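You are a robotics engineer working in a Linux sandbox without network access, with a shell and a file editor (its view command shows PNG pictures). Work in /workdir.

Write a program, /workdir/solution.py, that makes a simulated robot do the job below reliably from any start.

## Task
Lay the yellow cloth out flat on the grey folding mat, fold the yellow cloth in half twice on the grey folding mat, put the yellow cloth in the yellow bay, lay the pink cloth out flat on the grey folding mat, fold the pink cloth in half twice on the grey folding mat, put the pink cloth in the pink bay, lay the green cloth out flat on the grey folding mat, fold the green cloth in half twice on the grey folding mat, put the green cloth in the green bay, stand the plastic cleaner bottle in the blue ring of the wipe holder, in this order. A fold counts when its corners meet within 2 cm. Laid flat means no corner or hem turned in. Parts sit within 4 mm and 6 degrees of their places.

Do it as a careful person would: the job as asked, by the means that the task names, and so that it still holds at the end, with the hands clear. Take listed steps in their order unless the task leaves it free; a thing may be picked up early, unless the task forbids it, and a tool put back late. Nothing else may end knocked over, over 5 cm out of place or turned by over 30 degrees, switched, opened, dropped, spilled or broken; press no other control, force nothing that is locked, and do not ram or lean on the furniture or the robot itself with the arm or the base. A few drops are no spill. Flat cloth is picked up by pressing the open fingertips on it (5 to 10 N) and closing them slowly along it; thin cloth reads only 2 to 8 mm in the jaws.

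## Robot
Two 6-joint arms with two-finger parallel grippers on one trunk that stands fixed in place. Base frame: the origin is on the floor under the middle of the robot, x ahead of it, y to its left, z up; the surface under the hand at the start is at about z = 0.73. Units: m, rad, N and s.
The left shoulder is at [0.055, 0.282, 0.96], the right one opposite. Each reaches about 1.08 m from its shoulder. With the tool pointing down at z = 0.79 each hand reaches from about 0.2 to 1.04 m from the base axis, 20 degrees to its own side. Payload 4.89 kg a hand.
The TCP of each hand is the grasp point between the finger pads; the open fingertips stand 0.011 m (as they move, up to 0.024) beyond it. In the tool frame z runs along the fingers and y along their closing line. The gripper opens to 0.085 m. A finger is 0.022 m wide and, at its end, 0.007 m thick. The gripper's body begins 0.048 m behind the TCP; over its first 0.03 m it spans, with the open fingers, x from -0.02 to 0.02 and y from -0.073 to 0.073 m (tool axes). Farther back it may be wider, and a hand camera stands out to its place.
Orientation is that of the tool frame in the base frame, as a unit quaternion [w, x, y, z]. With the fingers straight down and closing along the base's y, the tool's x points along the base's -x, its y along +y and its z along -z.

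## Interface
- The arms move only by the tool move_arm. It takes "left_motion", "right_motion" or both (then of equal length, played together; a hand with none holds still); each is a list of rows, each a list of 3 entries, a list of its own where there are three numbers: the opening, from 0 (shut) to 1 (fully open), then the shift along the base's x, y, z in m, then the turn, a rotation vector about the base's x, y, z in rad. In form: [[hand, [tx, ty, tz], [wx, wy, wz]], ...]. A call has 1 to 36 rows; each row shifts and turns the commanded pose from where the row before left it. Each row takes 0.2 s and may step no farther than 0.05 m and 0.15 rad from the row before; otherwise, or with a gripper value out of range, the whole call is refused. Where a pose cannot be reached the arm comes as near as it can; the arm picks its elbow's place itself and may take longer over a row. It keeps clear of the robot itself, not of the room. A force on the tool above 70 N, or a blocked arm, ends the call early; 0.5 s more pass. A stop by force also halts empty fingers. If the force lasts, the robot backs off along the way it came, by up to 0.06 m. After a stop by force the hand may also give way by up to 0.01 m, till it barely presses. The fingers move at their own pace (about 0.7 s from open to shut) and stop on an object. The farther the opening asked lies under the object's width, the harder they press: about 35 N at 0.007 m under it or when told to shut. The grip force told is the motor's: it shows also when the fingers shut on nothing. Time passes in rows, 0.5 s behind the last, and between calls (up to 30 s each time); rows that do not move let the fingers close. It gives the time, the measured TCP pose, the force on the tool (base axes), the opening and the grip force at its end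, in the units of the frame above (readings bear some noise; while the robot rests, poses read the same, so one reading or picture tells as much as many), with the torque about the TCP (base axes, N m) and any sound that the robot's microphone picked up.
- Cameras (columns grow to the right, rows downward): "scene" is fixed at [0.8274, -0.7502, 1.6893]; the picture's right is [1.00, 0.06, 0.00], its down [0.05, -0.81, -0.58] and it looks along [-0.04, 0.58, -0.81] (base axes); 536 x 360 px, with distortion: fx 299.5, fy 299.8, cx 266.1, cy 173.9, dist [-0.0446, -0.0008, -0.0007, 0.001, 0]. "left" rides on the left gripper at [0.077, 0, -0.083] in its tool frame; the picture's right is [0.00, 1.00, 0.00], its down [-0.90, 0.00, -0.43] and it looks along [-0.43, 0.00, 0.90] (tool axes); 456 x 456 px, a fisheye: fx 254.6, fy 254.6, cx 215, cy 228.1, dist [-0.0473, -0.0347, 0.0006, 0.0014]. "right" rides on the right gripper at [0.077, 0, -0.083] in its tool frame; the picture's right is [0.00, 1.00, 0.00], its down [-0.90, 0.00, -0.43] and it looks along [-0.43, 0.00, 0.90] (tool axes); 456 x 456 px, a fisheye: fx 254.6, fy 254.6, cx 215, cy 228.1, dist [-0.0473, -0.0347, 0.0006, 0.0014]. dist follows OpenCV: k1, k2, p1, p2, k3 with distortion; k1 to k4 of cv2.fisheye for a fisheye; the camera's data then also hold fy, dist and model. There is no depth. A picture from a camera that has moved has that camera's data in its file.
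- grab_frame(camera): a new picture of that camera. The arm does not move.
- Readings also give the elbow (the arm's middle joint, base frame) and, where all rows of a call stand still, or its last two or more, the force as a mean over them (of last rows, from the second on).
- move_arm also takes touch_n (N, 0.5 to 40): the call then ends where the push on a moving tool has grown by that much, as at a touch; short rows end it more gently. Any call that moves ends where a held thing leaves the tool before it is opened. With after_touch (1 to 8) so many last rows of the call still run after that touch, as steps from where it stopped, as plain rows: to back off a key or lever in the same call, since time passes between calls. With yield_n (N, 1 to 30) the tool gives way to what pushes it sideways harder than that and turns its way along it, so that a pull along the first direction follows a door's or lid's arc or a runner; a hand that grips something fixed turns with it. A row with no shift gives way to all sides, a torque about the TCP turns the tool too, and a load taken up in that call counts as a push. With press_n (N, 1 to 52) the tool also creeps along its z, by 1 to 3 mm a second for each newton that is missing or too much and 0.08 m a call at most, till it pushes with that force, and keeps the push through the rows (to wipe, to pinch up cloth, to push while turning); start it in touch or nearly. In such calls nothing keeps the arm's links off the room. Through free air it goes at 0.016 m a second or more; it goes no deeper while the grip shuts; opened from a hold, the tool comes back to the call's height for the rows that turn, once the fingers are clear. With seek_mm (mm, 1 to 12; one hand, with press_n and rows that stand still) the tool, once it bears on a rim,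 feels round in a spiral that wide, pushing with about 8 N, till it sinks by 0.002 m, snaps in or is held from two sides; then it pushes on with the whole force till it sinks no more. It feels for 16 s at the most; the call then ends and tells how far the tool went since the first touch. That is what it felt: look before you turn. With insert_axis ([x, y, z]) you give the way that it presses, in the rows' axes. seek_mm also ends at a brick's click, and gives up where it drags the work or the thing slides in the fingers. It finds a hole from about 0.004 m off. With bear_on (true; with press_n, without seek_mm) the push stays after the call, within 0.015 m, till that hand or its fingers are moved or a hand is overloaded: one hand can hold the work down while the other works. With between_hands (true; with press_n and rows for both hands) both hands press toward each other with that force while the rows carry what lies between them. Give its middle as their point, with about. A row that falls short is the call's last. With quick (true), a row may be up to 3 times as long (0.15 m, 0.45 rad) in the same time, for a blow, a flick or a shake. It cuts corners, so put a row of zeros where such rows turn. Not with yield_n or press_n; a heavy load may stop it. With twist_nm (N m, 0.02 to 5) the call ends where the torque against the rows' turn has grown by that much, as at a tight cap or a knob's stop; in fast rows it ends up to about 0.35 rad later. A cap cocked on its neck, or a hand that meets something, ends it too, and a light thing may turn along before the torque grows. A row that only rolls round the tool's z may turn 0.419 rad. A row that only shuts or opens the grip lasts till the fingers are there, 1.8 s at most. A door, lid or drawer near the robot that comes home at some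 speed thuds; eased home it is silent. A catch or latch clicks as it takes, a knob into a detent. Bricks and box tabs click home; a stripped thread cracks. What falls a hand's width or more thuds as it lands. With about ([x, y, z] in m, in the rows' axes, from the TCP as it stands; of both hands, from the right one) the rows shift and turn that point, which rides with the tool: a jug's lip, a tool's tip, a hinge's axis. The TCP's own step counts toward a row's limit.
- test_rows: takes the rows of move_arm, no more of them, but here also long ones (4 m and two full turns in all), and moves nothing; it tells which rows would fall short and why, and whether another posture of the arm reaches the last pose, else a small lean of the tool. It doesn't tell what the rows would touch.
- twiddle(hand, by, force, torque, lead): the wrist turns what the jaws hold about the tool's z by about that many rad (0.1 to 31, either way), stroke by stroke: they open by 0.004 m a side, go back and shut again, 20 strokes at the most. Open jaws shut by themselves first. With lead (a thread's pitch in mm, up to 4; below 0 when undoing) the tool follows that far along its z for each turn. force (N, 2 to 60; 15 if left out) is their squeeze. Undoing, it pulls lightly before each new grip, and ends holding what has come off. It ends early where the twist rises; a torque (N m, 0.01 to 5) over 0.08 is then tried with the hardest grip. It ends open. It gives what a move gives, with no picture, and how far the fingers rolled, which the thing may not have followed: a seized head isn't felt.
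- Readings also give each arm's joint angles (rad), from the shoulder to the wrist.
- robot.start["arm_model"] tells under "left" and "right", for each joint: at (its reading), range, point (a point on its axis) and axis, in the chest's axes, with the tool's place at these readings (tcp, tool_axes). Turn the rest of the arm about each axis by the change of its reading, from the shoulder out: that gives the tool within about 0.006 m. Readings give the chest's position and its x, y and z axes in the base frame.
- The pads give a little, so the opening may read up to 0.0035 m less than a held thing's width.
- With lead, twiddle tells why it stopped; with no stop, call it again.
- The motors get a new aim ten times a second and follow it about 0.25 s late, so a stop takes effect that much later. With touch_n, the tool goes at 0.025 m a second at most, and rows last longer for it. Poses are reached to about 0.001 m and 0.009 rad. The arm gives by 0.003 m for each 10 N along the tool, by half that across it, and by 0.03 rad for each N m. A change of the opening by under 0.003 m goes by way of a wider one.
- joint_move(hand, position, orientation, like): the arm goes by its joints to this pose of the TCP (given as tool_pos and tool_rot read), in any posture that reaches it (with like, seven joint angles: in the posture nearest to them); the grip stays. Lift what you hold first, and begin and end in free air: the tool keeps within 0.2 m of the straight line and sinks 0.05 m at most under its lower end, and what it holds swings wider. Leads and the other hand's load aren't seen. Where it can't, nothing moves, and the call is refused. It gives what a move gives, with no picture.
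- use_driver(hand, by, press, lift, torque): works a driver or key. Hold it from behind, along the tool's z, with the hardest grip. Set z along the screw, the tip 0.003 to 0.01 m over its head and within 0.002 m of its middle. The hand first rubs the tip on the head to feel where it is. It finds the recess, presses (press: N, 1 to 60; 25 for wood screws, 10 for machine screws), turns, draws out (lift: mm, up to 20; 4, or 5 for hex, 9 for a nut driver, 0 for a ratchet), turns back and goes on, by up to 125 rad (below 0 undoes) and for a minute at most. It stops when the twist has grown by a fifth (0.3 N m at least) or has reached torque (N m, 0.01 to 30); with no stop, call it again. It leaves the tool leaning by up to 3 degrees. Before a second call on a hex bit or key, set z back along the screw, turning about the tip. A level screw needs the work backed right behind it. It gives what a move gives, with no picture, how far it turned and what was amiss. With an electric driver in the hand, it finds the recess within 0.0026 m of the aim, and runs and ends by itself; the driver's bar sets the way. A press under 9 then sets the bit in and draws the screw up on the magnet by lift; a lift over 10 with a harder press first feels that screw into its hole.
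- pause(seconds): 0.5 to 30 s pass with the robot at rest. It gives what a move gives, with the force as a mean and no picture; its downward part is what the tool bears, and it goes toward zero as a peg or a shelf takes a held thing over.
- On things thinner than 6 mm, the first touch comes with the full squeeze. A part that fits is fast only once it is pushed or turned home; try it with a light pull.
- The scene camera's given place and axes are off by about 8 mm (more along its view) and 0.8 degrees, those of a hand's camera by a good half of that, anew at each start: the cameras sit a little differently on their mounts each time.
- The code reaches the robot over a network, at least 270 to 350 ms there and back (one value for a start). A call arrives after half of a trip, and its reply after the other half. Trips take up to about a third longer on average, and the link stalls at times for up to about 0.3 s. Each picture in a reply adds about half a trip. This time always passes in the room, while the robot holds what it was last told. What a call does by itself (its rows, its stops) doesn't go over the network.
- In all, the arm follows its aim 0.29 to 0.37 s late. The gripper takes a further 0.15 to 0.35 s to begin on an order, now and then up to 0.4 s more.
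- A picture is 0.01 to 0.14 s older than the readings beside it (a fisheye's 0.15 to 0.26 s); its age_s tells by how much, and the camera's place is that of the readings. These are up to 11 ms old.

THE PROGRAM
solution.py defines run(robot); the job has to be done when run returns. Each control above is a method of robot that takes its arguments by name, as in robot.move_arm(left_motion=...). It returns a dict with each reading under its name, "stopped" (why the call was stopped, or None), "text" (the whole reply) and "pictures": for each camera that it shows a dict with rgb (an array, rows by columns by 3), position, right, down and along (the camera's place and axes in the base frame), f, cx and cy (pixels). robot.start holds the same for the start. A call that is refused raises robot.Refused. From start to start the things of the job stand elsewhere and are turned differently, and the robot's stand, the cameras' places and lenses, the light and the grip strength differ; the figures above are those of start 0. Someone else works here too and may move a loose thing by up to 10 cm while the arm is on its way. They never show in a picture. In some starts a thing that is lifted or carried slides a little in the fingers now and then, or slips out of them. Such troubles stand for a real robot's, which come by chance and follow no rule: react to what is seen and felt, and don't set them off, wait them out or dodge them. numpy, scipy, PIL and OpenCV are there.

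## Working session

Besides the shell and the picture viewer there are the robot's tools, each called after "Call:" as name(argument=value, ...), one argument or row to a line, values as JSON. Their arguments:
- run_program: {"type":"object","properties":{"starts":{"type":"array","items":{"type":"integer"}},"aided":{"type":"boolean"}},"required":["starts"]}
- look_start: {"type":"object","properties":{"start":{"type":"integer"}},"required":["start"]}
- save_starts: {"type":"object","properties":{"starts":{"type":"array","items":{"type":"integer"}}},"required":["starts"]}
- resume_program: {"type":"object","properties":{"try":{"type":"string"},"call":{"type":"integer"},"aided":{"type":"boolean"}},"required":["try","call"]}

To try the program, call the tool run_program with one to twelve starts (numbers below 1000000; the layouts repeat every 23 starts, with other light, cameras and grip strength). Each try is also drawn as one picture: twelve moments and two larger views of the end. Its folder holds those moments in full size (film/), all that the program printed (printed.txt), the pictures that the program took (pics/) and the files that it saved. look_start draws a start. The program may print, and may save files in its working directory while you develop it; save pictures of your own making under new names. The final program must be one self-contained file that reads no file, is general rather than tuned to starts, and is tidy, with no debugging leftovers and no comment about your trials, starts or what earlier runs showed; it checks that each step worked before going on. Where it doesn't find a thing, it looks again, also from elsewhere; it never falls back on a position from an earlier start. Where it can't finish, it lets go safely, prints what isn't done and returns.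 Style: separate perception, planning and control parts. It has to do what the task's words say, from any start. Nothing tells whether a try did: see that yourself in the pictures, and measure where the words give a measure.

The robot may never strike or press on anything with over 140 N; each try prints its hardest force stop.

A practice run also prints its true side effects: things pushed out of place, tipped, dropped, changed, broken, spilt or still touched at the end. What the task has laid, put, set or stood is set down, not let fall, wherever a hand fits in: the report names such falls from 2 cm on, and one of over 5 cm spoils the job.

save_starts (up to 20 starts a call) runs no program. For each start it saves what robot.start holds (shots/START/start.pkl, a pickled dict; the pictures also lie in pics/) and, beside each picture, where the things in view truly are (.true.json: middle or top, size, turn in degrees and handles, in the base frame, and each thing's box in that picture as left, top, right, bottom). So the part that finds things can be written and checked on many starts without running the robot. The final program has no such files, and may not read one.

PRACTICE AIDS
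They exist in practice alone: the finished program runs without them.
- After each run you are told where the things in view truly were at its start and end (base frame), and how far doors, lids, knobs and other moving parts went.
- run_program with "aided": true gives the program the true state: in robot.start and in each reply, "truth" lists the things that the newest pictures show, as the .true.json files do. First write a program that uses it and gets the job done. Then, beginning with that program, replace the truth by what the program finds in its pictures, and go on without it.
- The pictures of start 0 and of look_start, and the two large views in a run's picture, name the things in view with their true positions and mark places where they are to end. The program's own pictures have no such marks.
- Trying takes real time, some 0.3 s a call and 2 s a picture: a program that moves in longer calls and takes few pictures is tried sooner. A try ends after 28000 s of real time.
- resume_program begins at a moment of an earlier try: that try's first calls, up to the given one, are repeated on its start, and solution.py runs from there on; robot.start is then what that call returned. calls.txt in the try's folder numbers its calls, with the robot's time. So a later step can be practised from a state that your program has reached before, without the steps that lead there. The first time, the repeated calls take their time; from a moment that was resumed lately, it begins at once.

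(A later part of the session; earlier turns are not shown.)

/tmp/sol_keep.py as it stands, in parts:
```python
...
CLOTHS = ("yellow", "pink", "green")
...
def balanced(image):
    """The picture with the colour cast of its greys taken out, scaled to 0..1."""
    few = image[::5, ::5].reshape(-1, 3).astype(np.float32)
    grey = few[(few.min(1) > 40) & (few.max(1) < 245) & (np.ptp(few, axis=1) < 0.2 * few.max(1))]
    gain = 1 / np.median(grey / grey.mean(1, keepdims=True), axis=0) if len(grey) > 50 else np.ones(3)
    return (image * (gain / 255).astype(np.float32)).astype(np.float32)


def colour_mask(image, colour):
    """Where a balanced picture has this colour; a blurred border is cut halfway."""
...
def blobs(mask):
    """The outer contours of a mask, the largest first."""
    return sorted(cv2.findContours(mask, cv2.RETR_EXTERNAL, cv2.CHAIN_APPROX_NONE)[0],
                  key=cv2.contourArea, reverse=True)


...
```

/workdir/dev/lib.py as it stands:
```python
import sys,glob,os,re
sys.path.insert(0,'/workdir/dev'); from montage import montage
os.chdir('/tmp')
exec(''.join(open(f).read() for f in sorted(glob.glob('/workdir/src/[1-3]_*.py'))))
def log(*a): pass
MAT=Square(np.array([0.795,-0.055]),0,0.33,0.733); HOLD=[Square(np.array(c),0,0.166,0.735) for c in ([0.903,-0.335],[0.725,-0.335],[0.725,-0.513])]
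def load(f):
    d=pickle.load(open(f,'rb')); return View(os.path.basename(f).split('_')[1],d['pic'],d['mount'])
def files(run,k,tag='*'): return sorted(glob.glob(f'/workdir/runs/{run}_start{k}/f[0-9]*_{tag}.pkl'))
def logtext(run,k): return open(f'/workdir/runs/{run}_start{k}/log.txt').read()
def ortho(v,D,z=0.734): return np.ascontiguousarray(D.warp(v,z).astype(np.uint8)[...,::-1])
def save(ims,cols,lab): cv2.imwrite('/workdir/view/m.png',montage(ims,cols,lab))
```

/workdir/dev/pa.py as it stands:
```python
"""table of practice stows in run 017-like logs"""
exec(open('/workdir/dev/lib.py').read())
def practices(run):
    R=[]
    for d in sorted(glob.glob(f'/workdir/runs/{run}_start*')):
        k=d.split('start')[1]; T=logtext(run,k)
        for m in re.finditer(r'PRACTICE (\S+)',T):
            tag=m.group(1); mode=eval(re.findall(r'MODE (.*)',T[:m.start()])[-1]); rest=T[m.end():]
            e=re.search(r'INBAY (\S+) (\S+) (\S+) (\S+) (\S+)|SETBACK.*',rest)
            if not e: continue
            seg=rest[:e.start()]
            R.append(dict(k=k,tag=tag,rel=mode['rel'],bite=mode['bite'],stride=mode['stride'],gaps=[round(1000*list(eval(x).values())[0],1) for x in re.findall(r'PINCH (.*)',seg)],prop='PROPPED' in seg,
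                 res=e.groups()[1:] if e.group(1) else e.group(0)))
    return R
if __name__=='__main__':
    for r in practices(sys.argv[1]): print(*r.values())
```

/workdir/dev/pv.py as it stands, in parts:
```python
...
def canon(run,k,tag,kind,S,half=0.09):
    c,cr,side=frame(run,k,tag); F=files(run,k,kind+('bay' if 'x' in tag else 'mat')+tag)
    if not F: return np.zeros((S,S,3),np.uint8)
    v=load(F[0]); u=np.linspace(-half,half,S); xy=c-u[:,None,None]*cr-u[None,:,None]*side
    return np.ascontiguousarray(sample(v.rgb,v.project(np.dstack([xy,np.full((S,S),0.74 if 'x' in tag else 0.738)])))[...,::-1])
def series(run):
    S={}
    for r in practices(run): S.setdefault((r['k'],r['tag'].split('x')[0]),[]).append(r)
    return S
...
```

View /workdir/view/m.png

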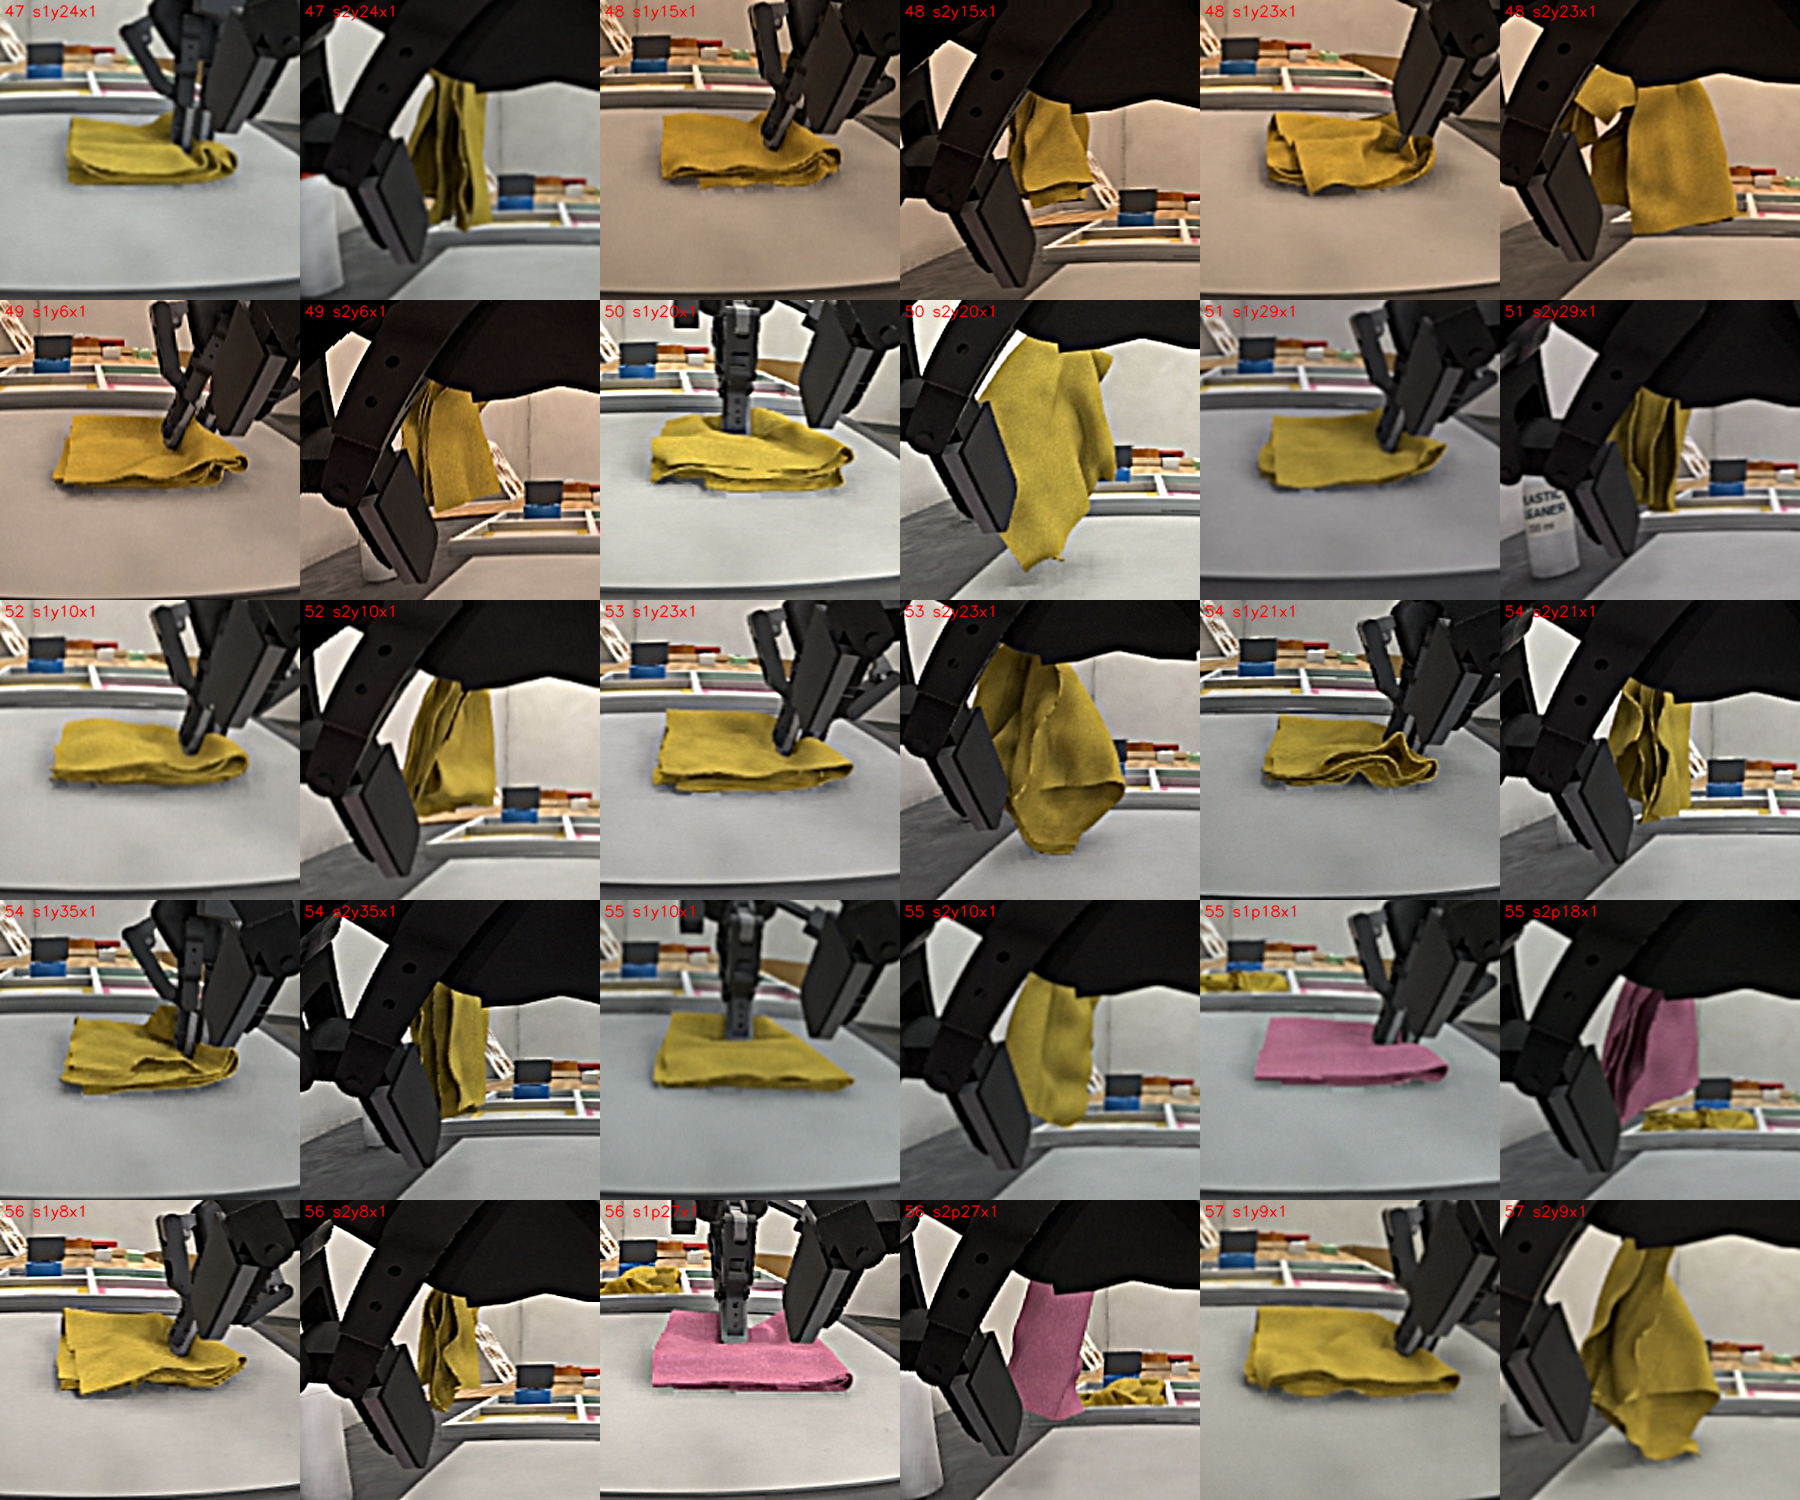

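```bash
cd /workdir && cat > /tmp/z.py <<'EOF'
exec(open('/workdir/dev/lib.py').read())
ims=[];lab=[]
def sharp(g,a=1.2,s=6): g=g.astype(np.float32); return np.clip(1.25*(g+a*(g-cv2.GaussianBlur(g,(0,0),s))),0,255).astype(np.uint8)
for f in sorted(glob.glob('/workdir/runs/015_start*/f*_left_s1*x1.pkl')):
    v=load(f); k=f.split('start')[1][:2]; tag=f.split('_')[-1][:-4]; col={c[0]:c for c in CLOTHS}[tag[2]]
    m=colour_mask(balanced(v.rgb),col); b=blobs(cv2.morphologyEx(m,cv2.MORPH_OPEN,np.ones((9,9))))
    x,y,w,h=cv2.boundingRect(b[0]); c=(x+w/2,y+18); im=cv2.getRectSubPix(v.rgb,(150,56),c)
    ims.append(sharp(cv2.resize(im[::-1,::-1,::-1],None,fx=4,fy=4,interpolation=cv2.INTER_CUBIC))); lab.append(k+' '+tag)
print(v.place); save(ims,3,lab)
EOF
python3 /tmp/z.py
```

```text
[0.83416068 0.22071595 0.81751692]
```

View /workdir/view/m.png

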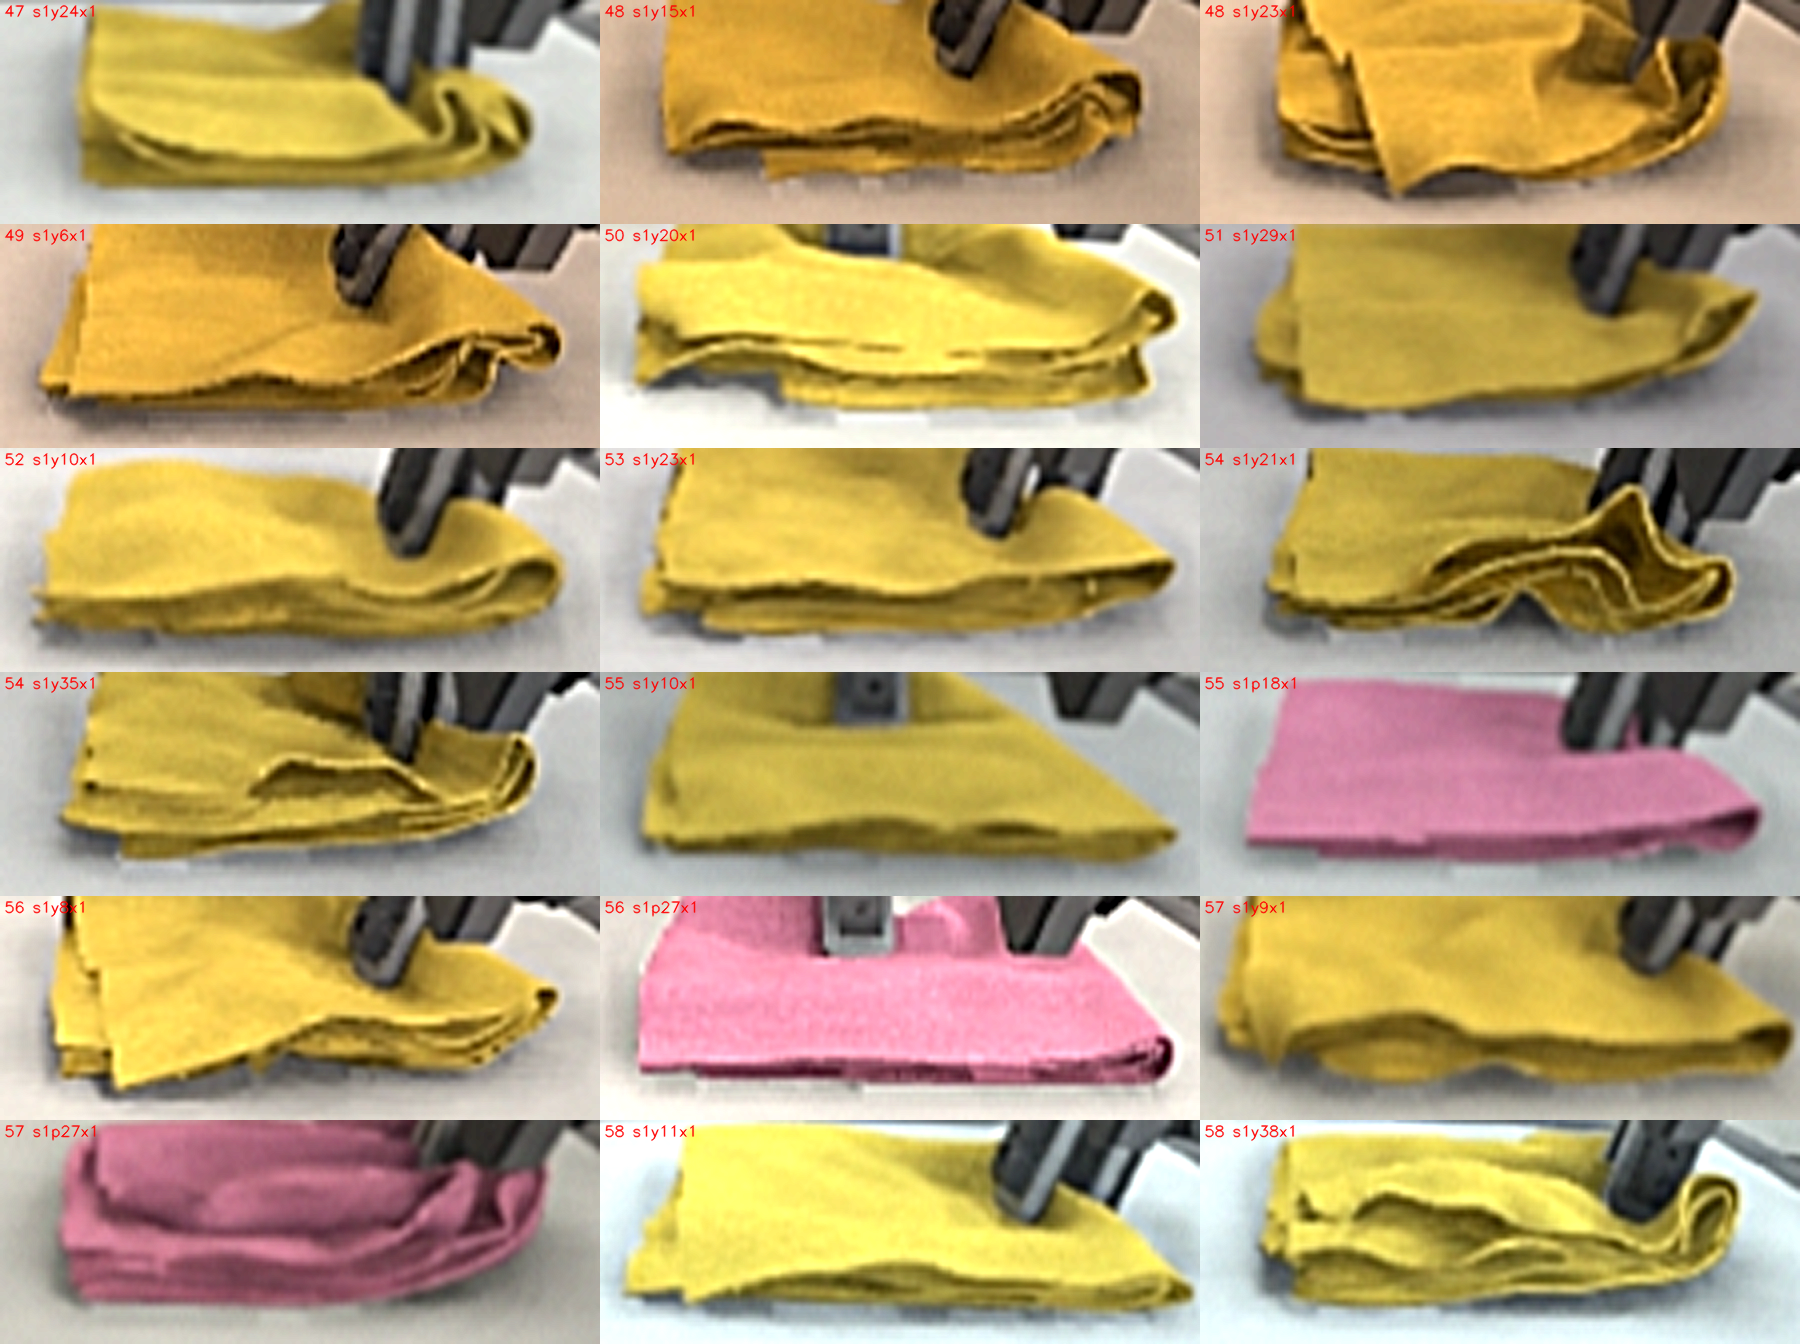

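```bash
cd /workdir && cat > /tmp/z.py <<'EOF'
exec(open('/workdir/dev/pv.py').read().split("if __name__=='__main__':\n    run,S")[0])
ims=[];lab=[]; run='017'; S=245
for (k,base),R in list(series(run).items())[int(sys.argv[1]):int(sys.argv[2])]:
    ims.append(sharp(canon(run,k,base,'l',S,0.085),1.5,3)); lab.append(k+' '+base)
    for r in R: ims.append(sharp(canon(run,k,r['tag'],'l',S,0.085),1.5,3)); lab.append('%s %d %s g%s%s'%(r['rel'],1000*r['bite'],'slow' if r['stride']<0.03 else 'fast',r['gaps'][-1],' pr'*r['prop']))
    while len(ims)%8: ims.append(ims[0]*0); lab.append('')
save(ims,8,lab)
EOF
python3 /tmp/z.py 2 8; cp view/m.png view/m1.png; python3 /tmp/z.py 8 14
```

```text
(no output)
```

View /workdir/view/m1.png

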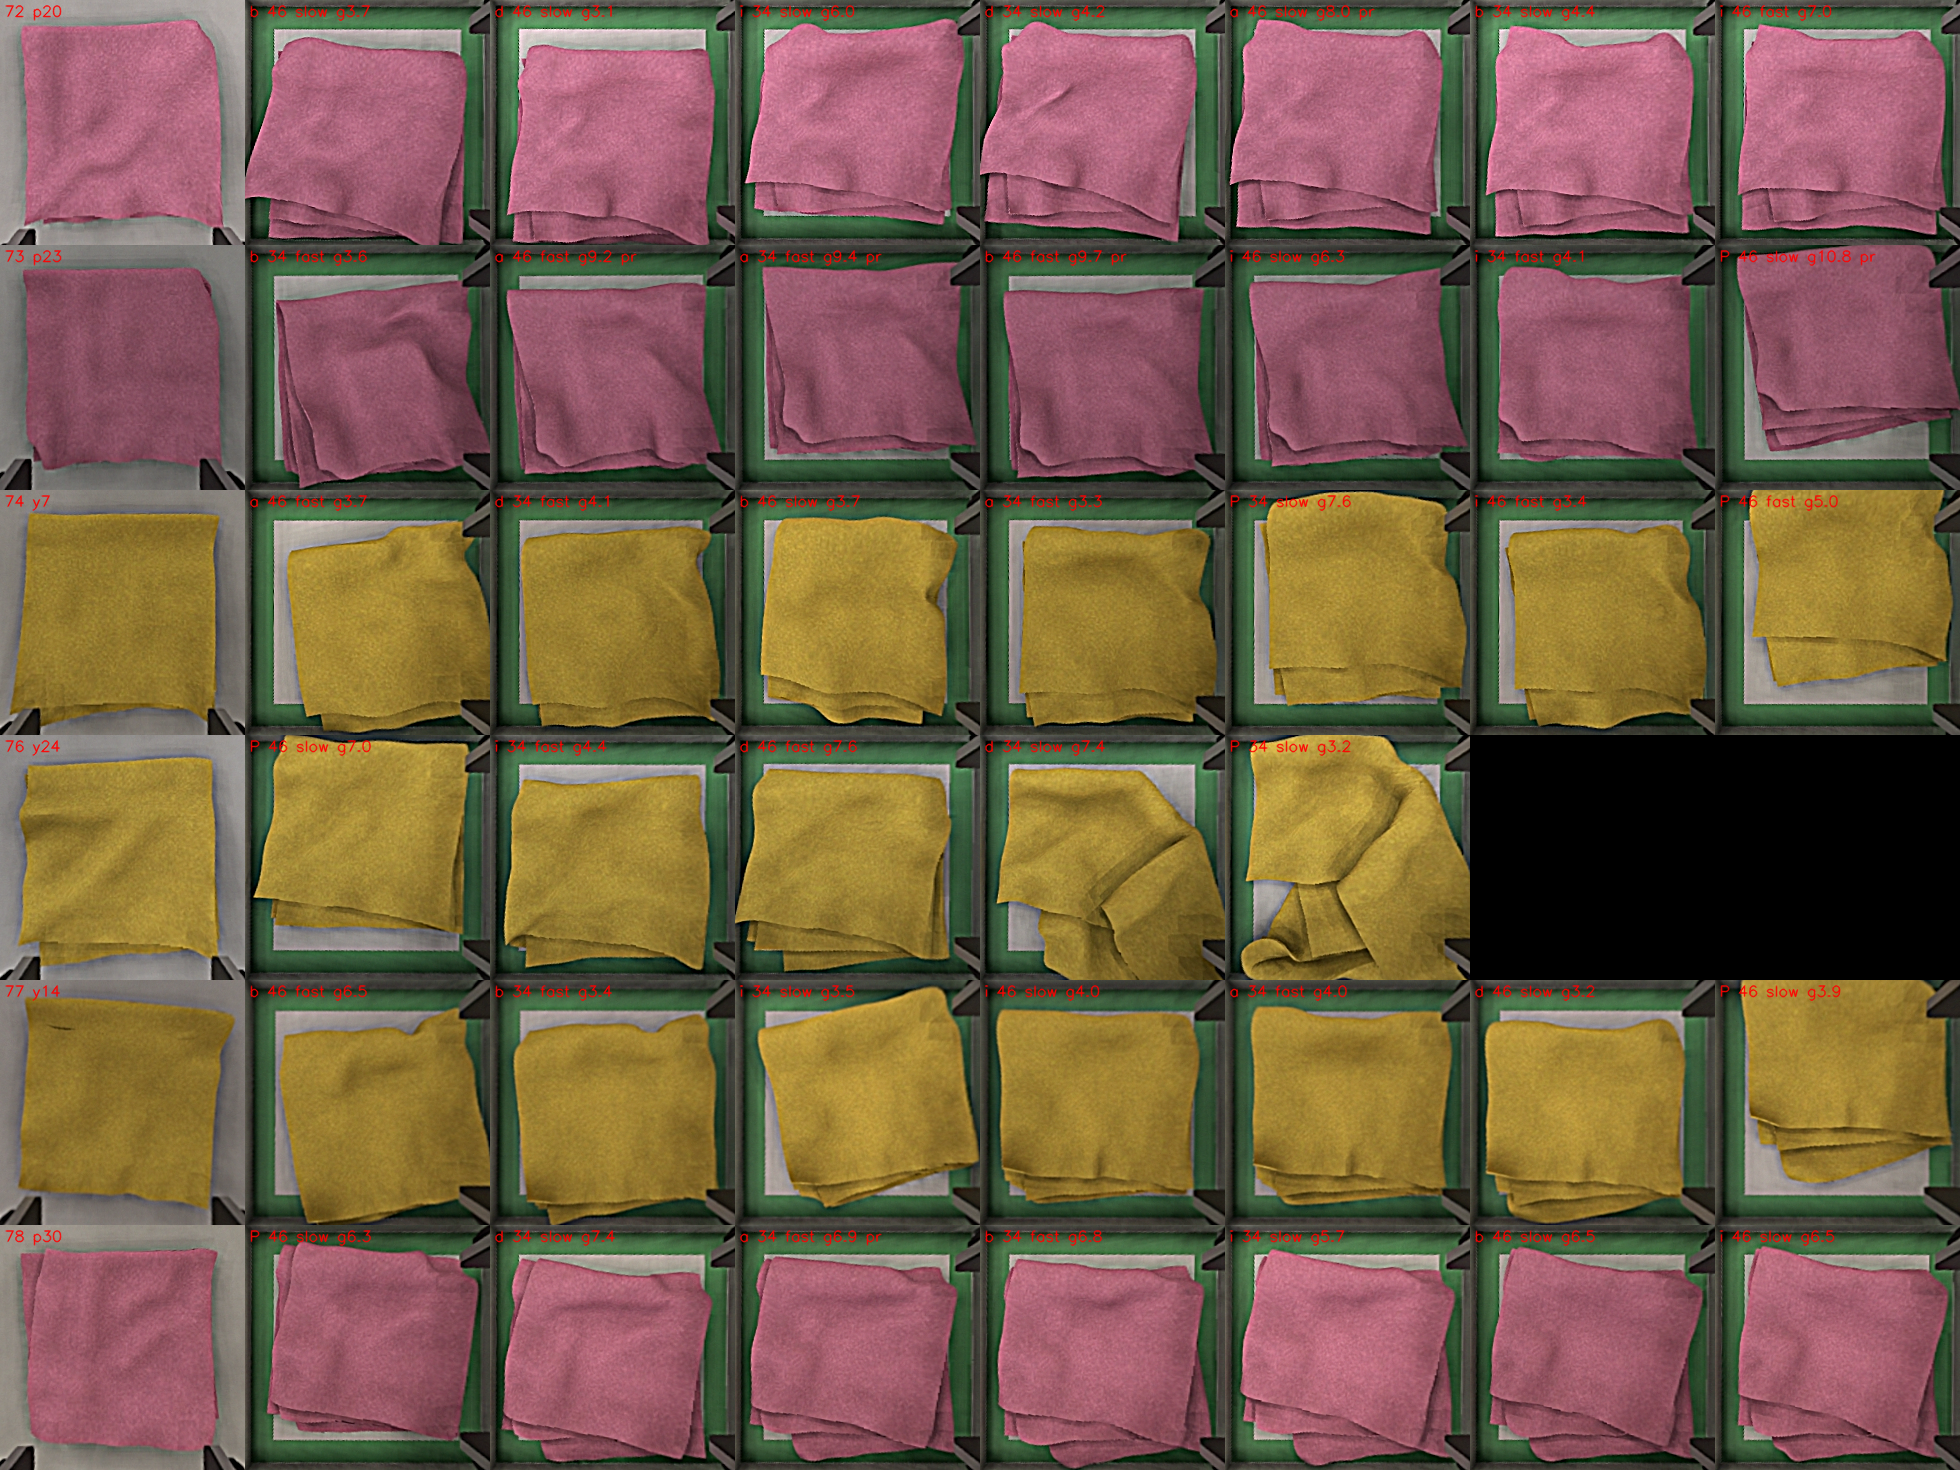

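View /workdir/view/m.png

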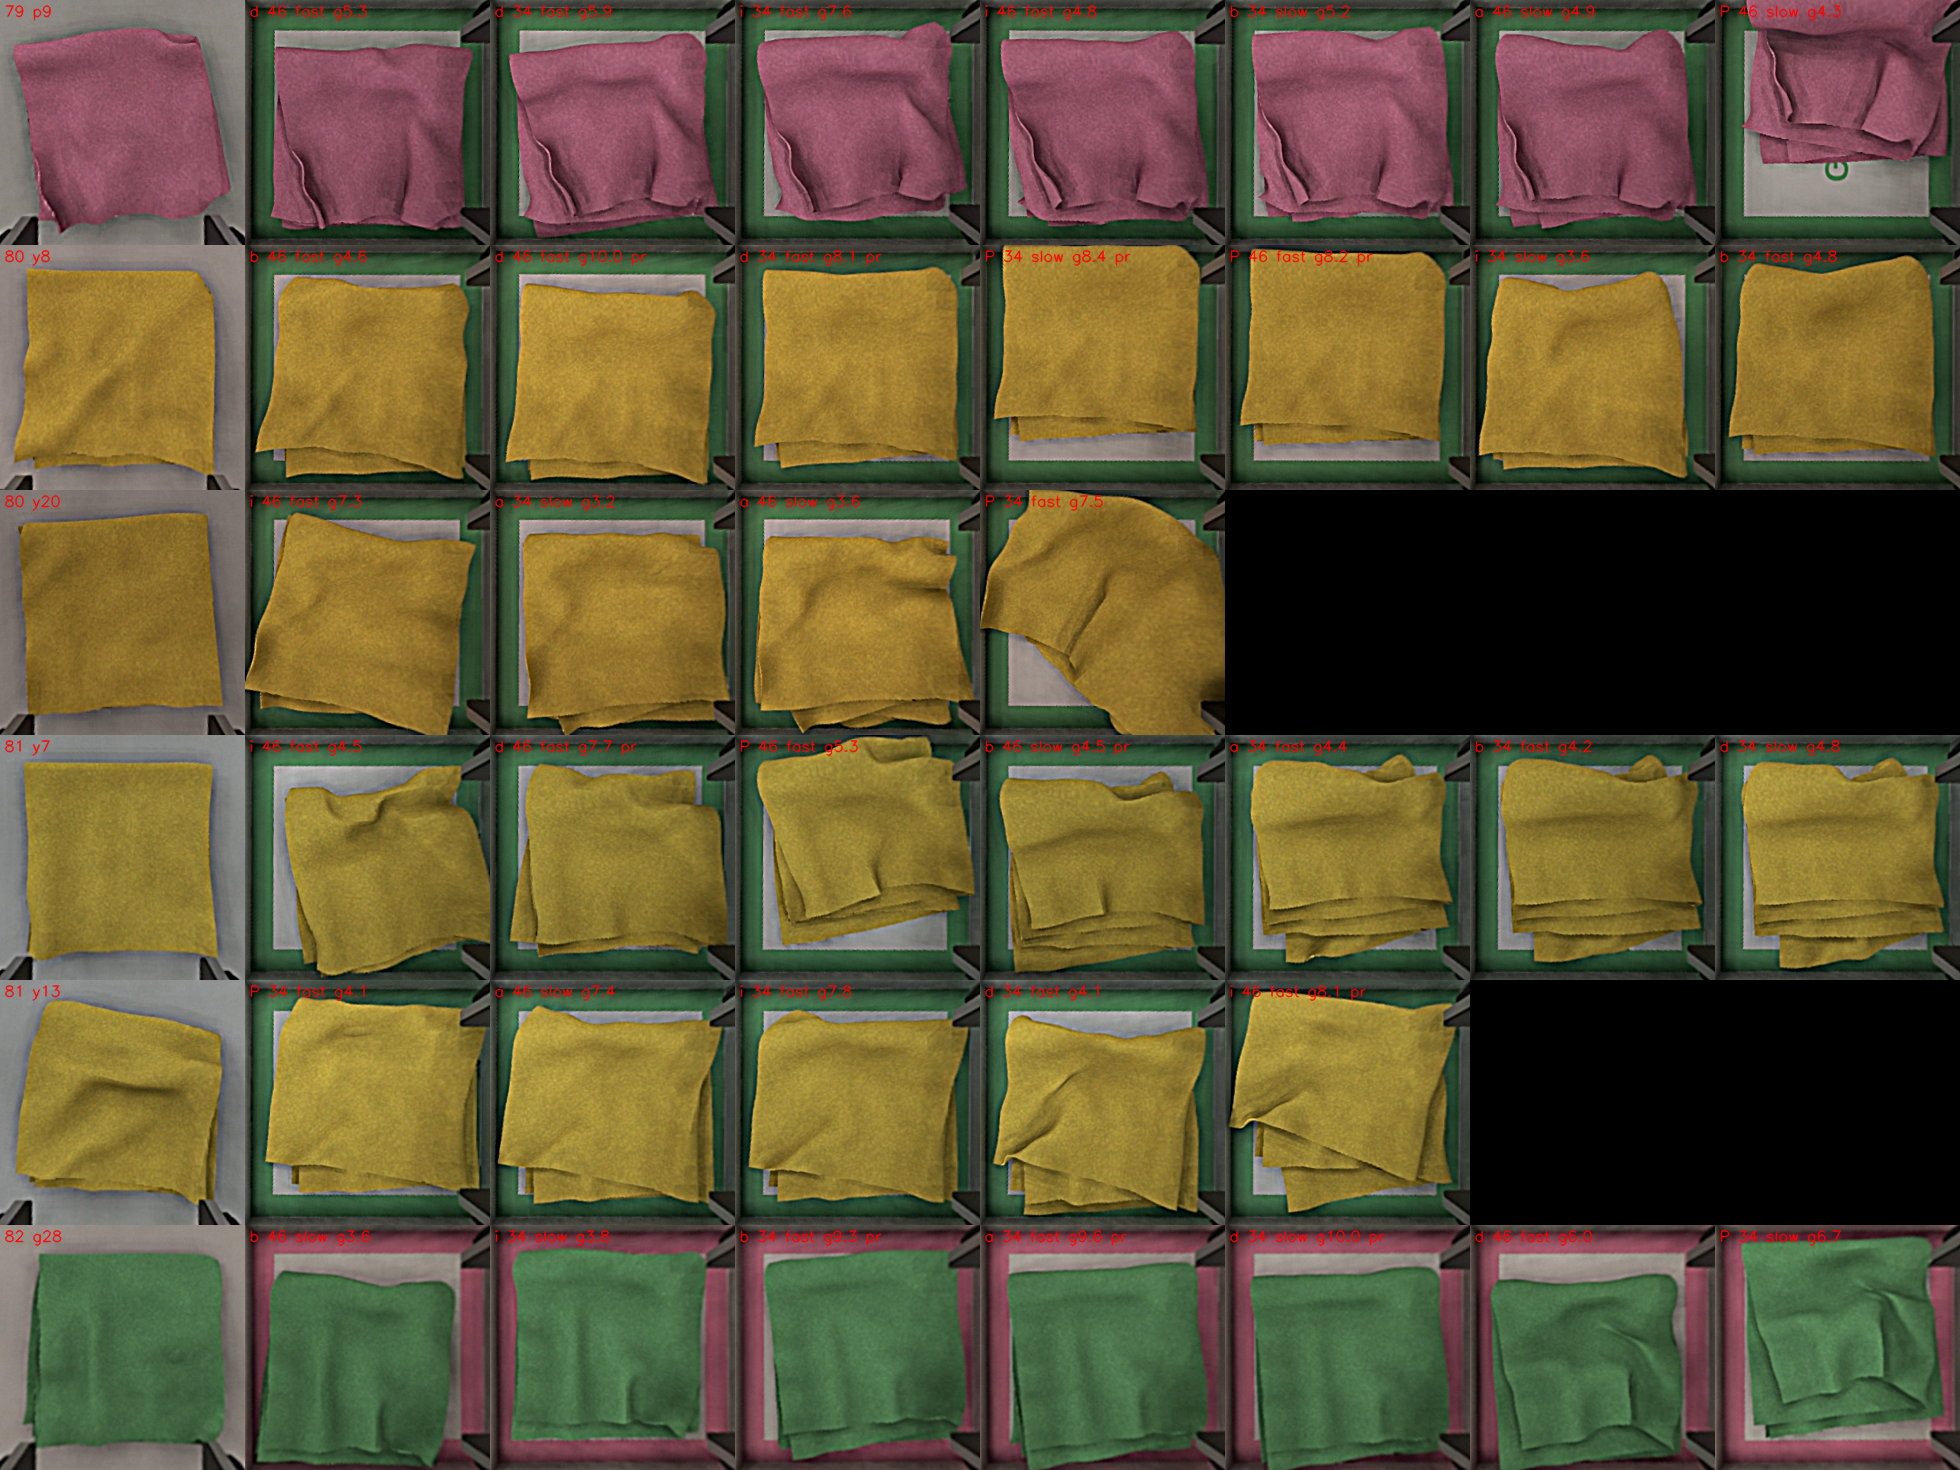

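```bash
cd /workdir; ls; wc -l src/*
```

```text
dev
pics
runs
shots
solution.py
src
src_016
start0
view
   98 src/1_common.py
  615 src/2_perception.py
  709 src/3_planning.py
  446 src/4_control.py
 1868 total
```

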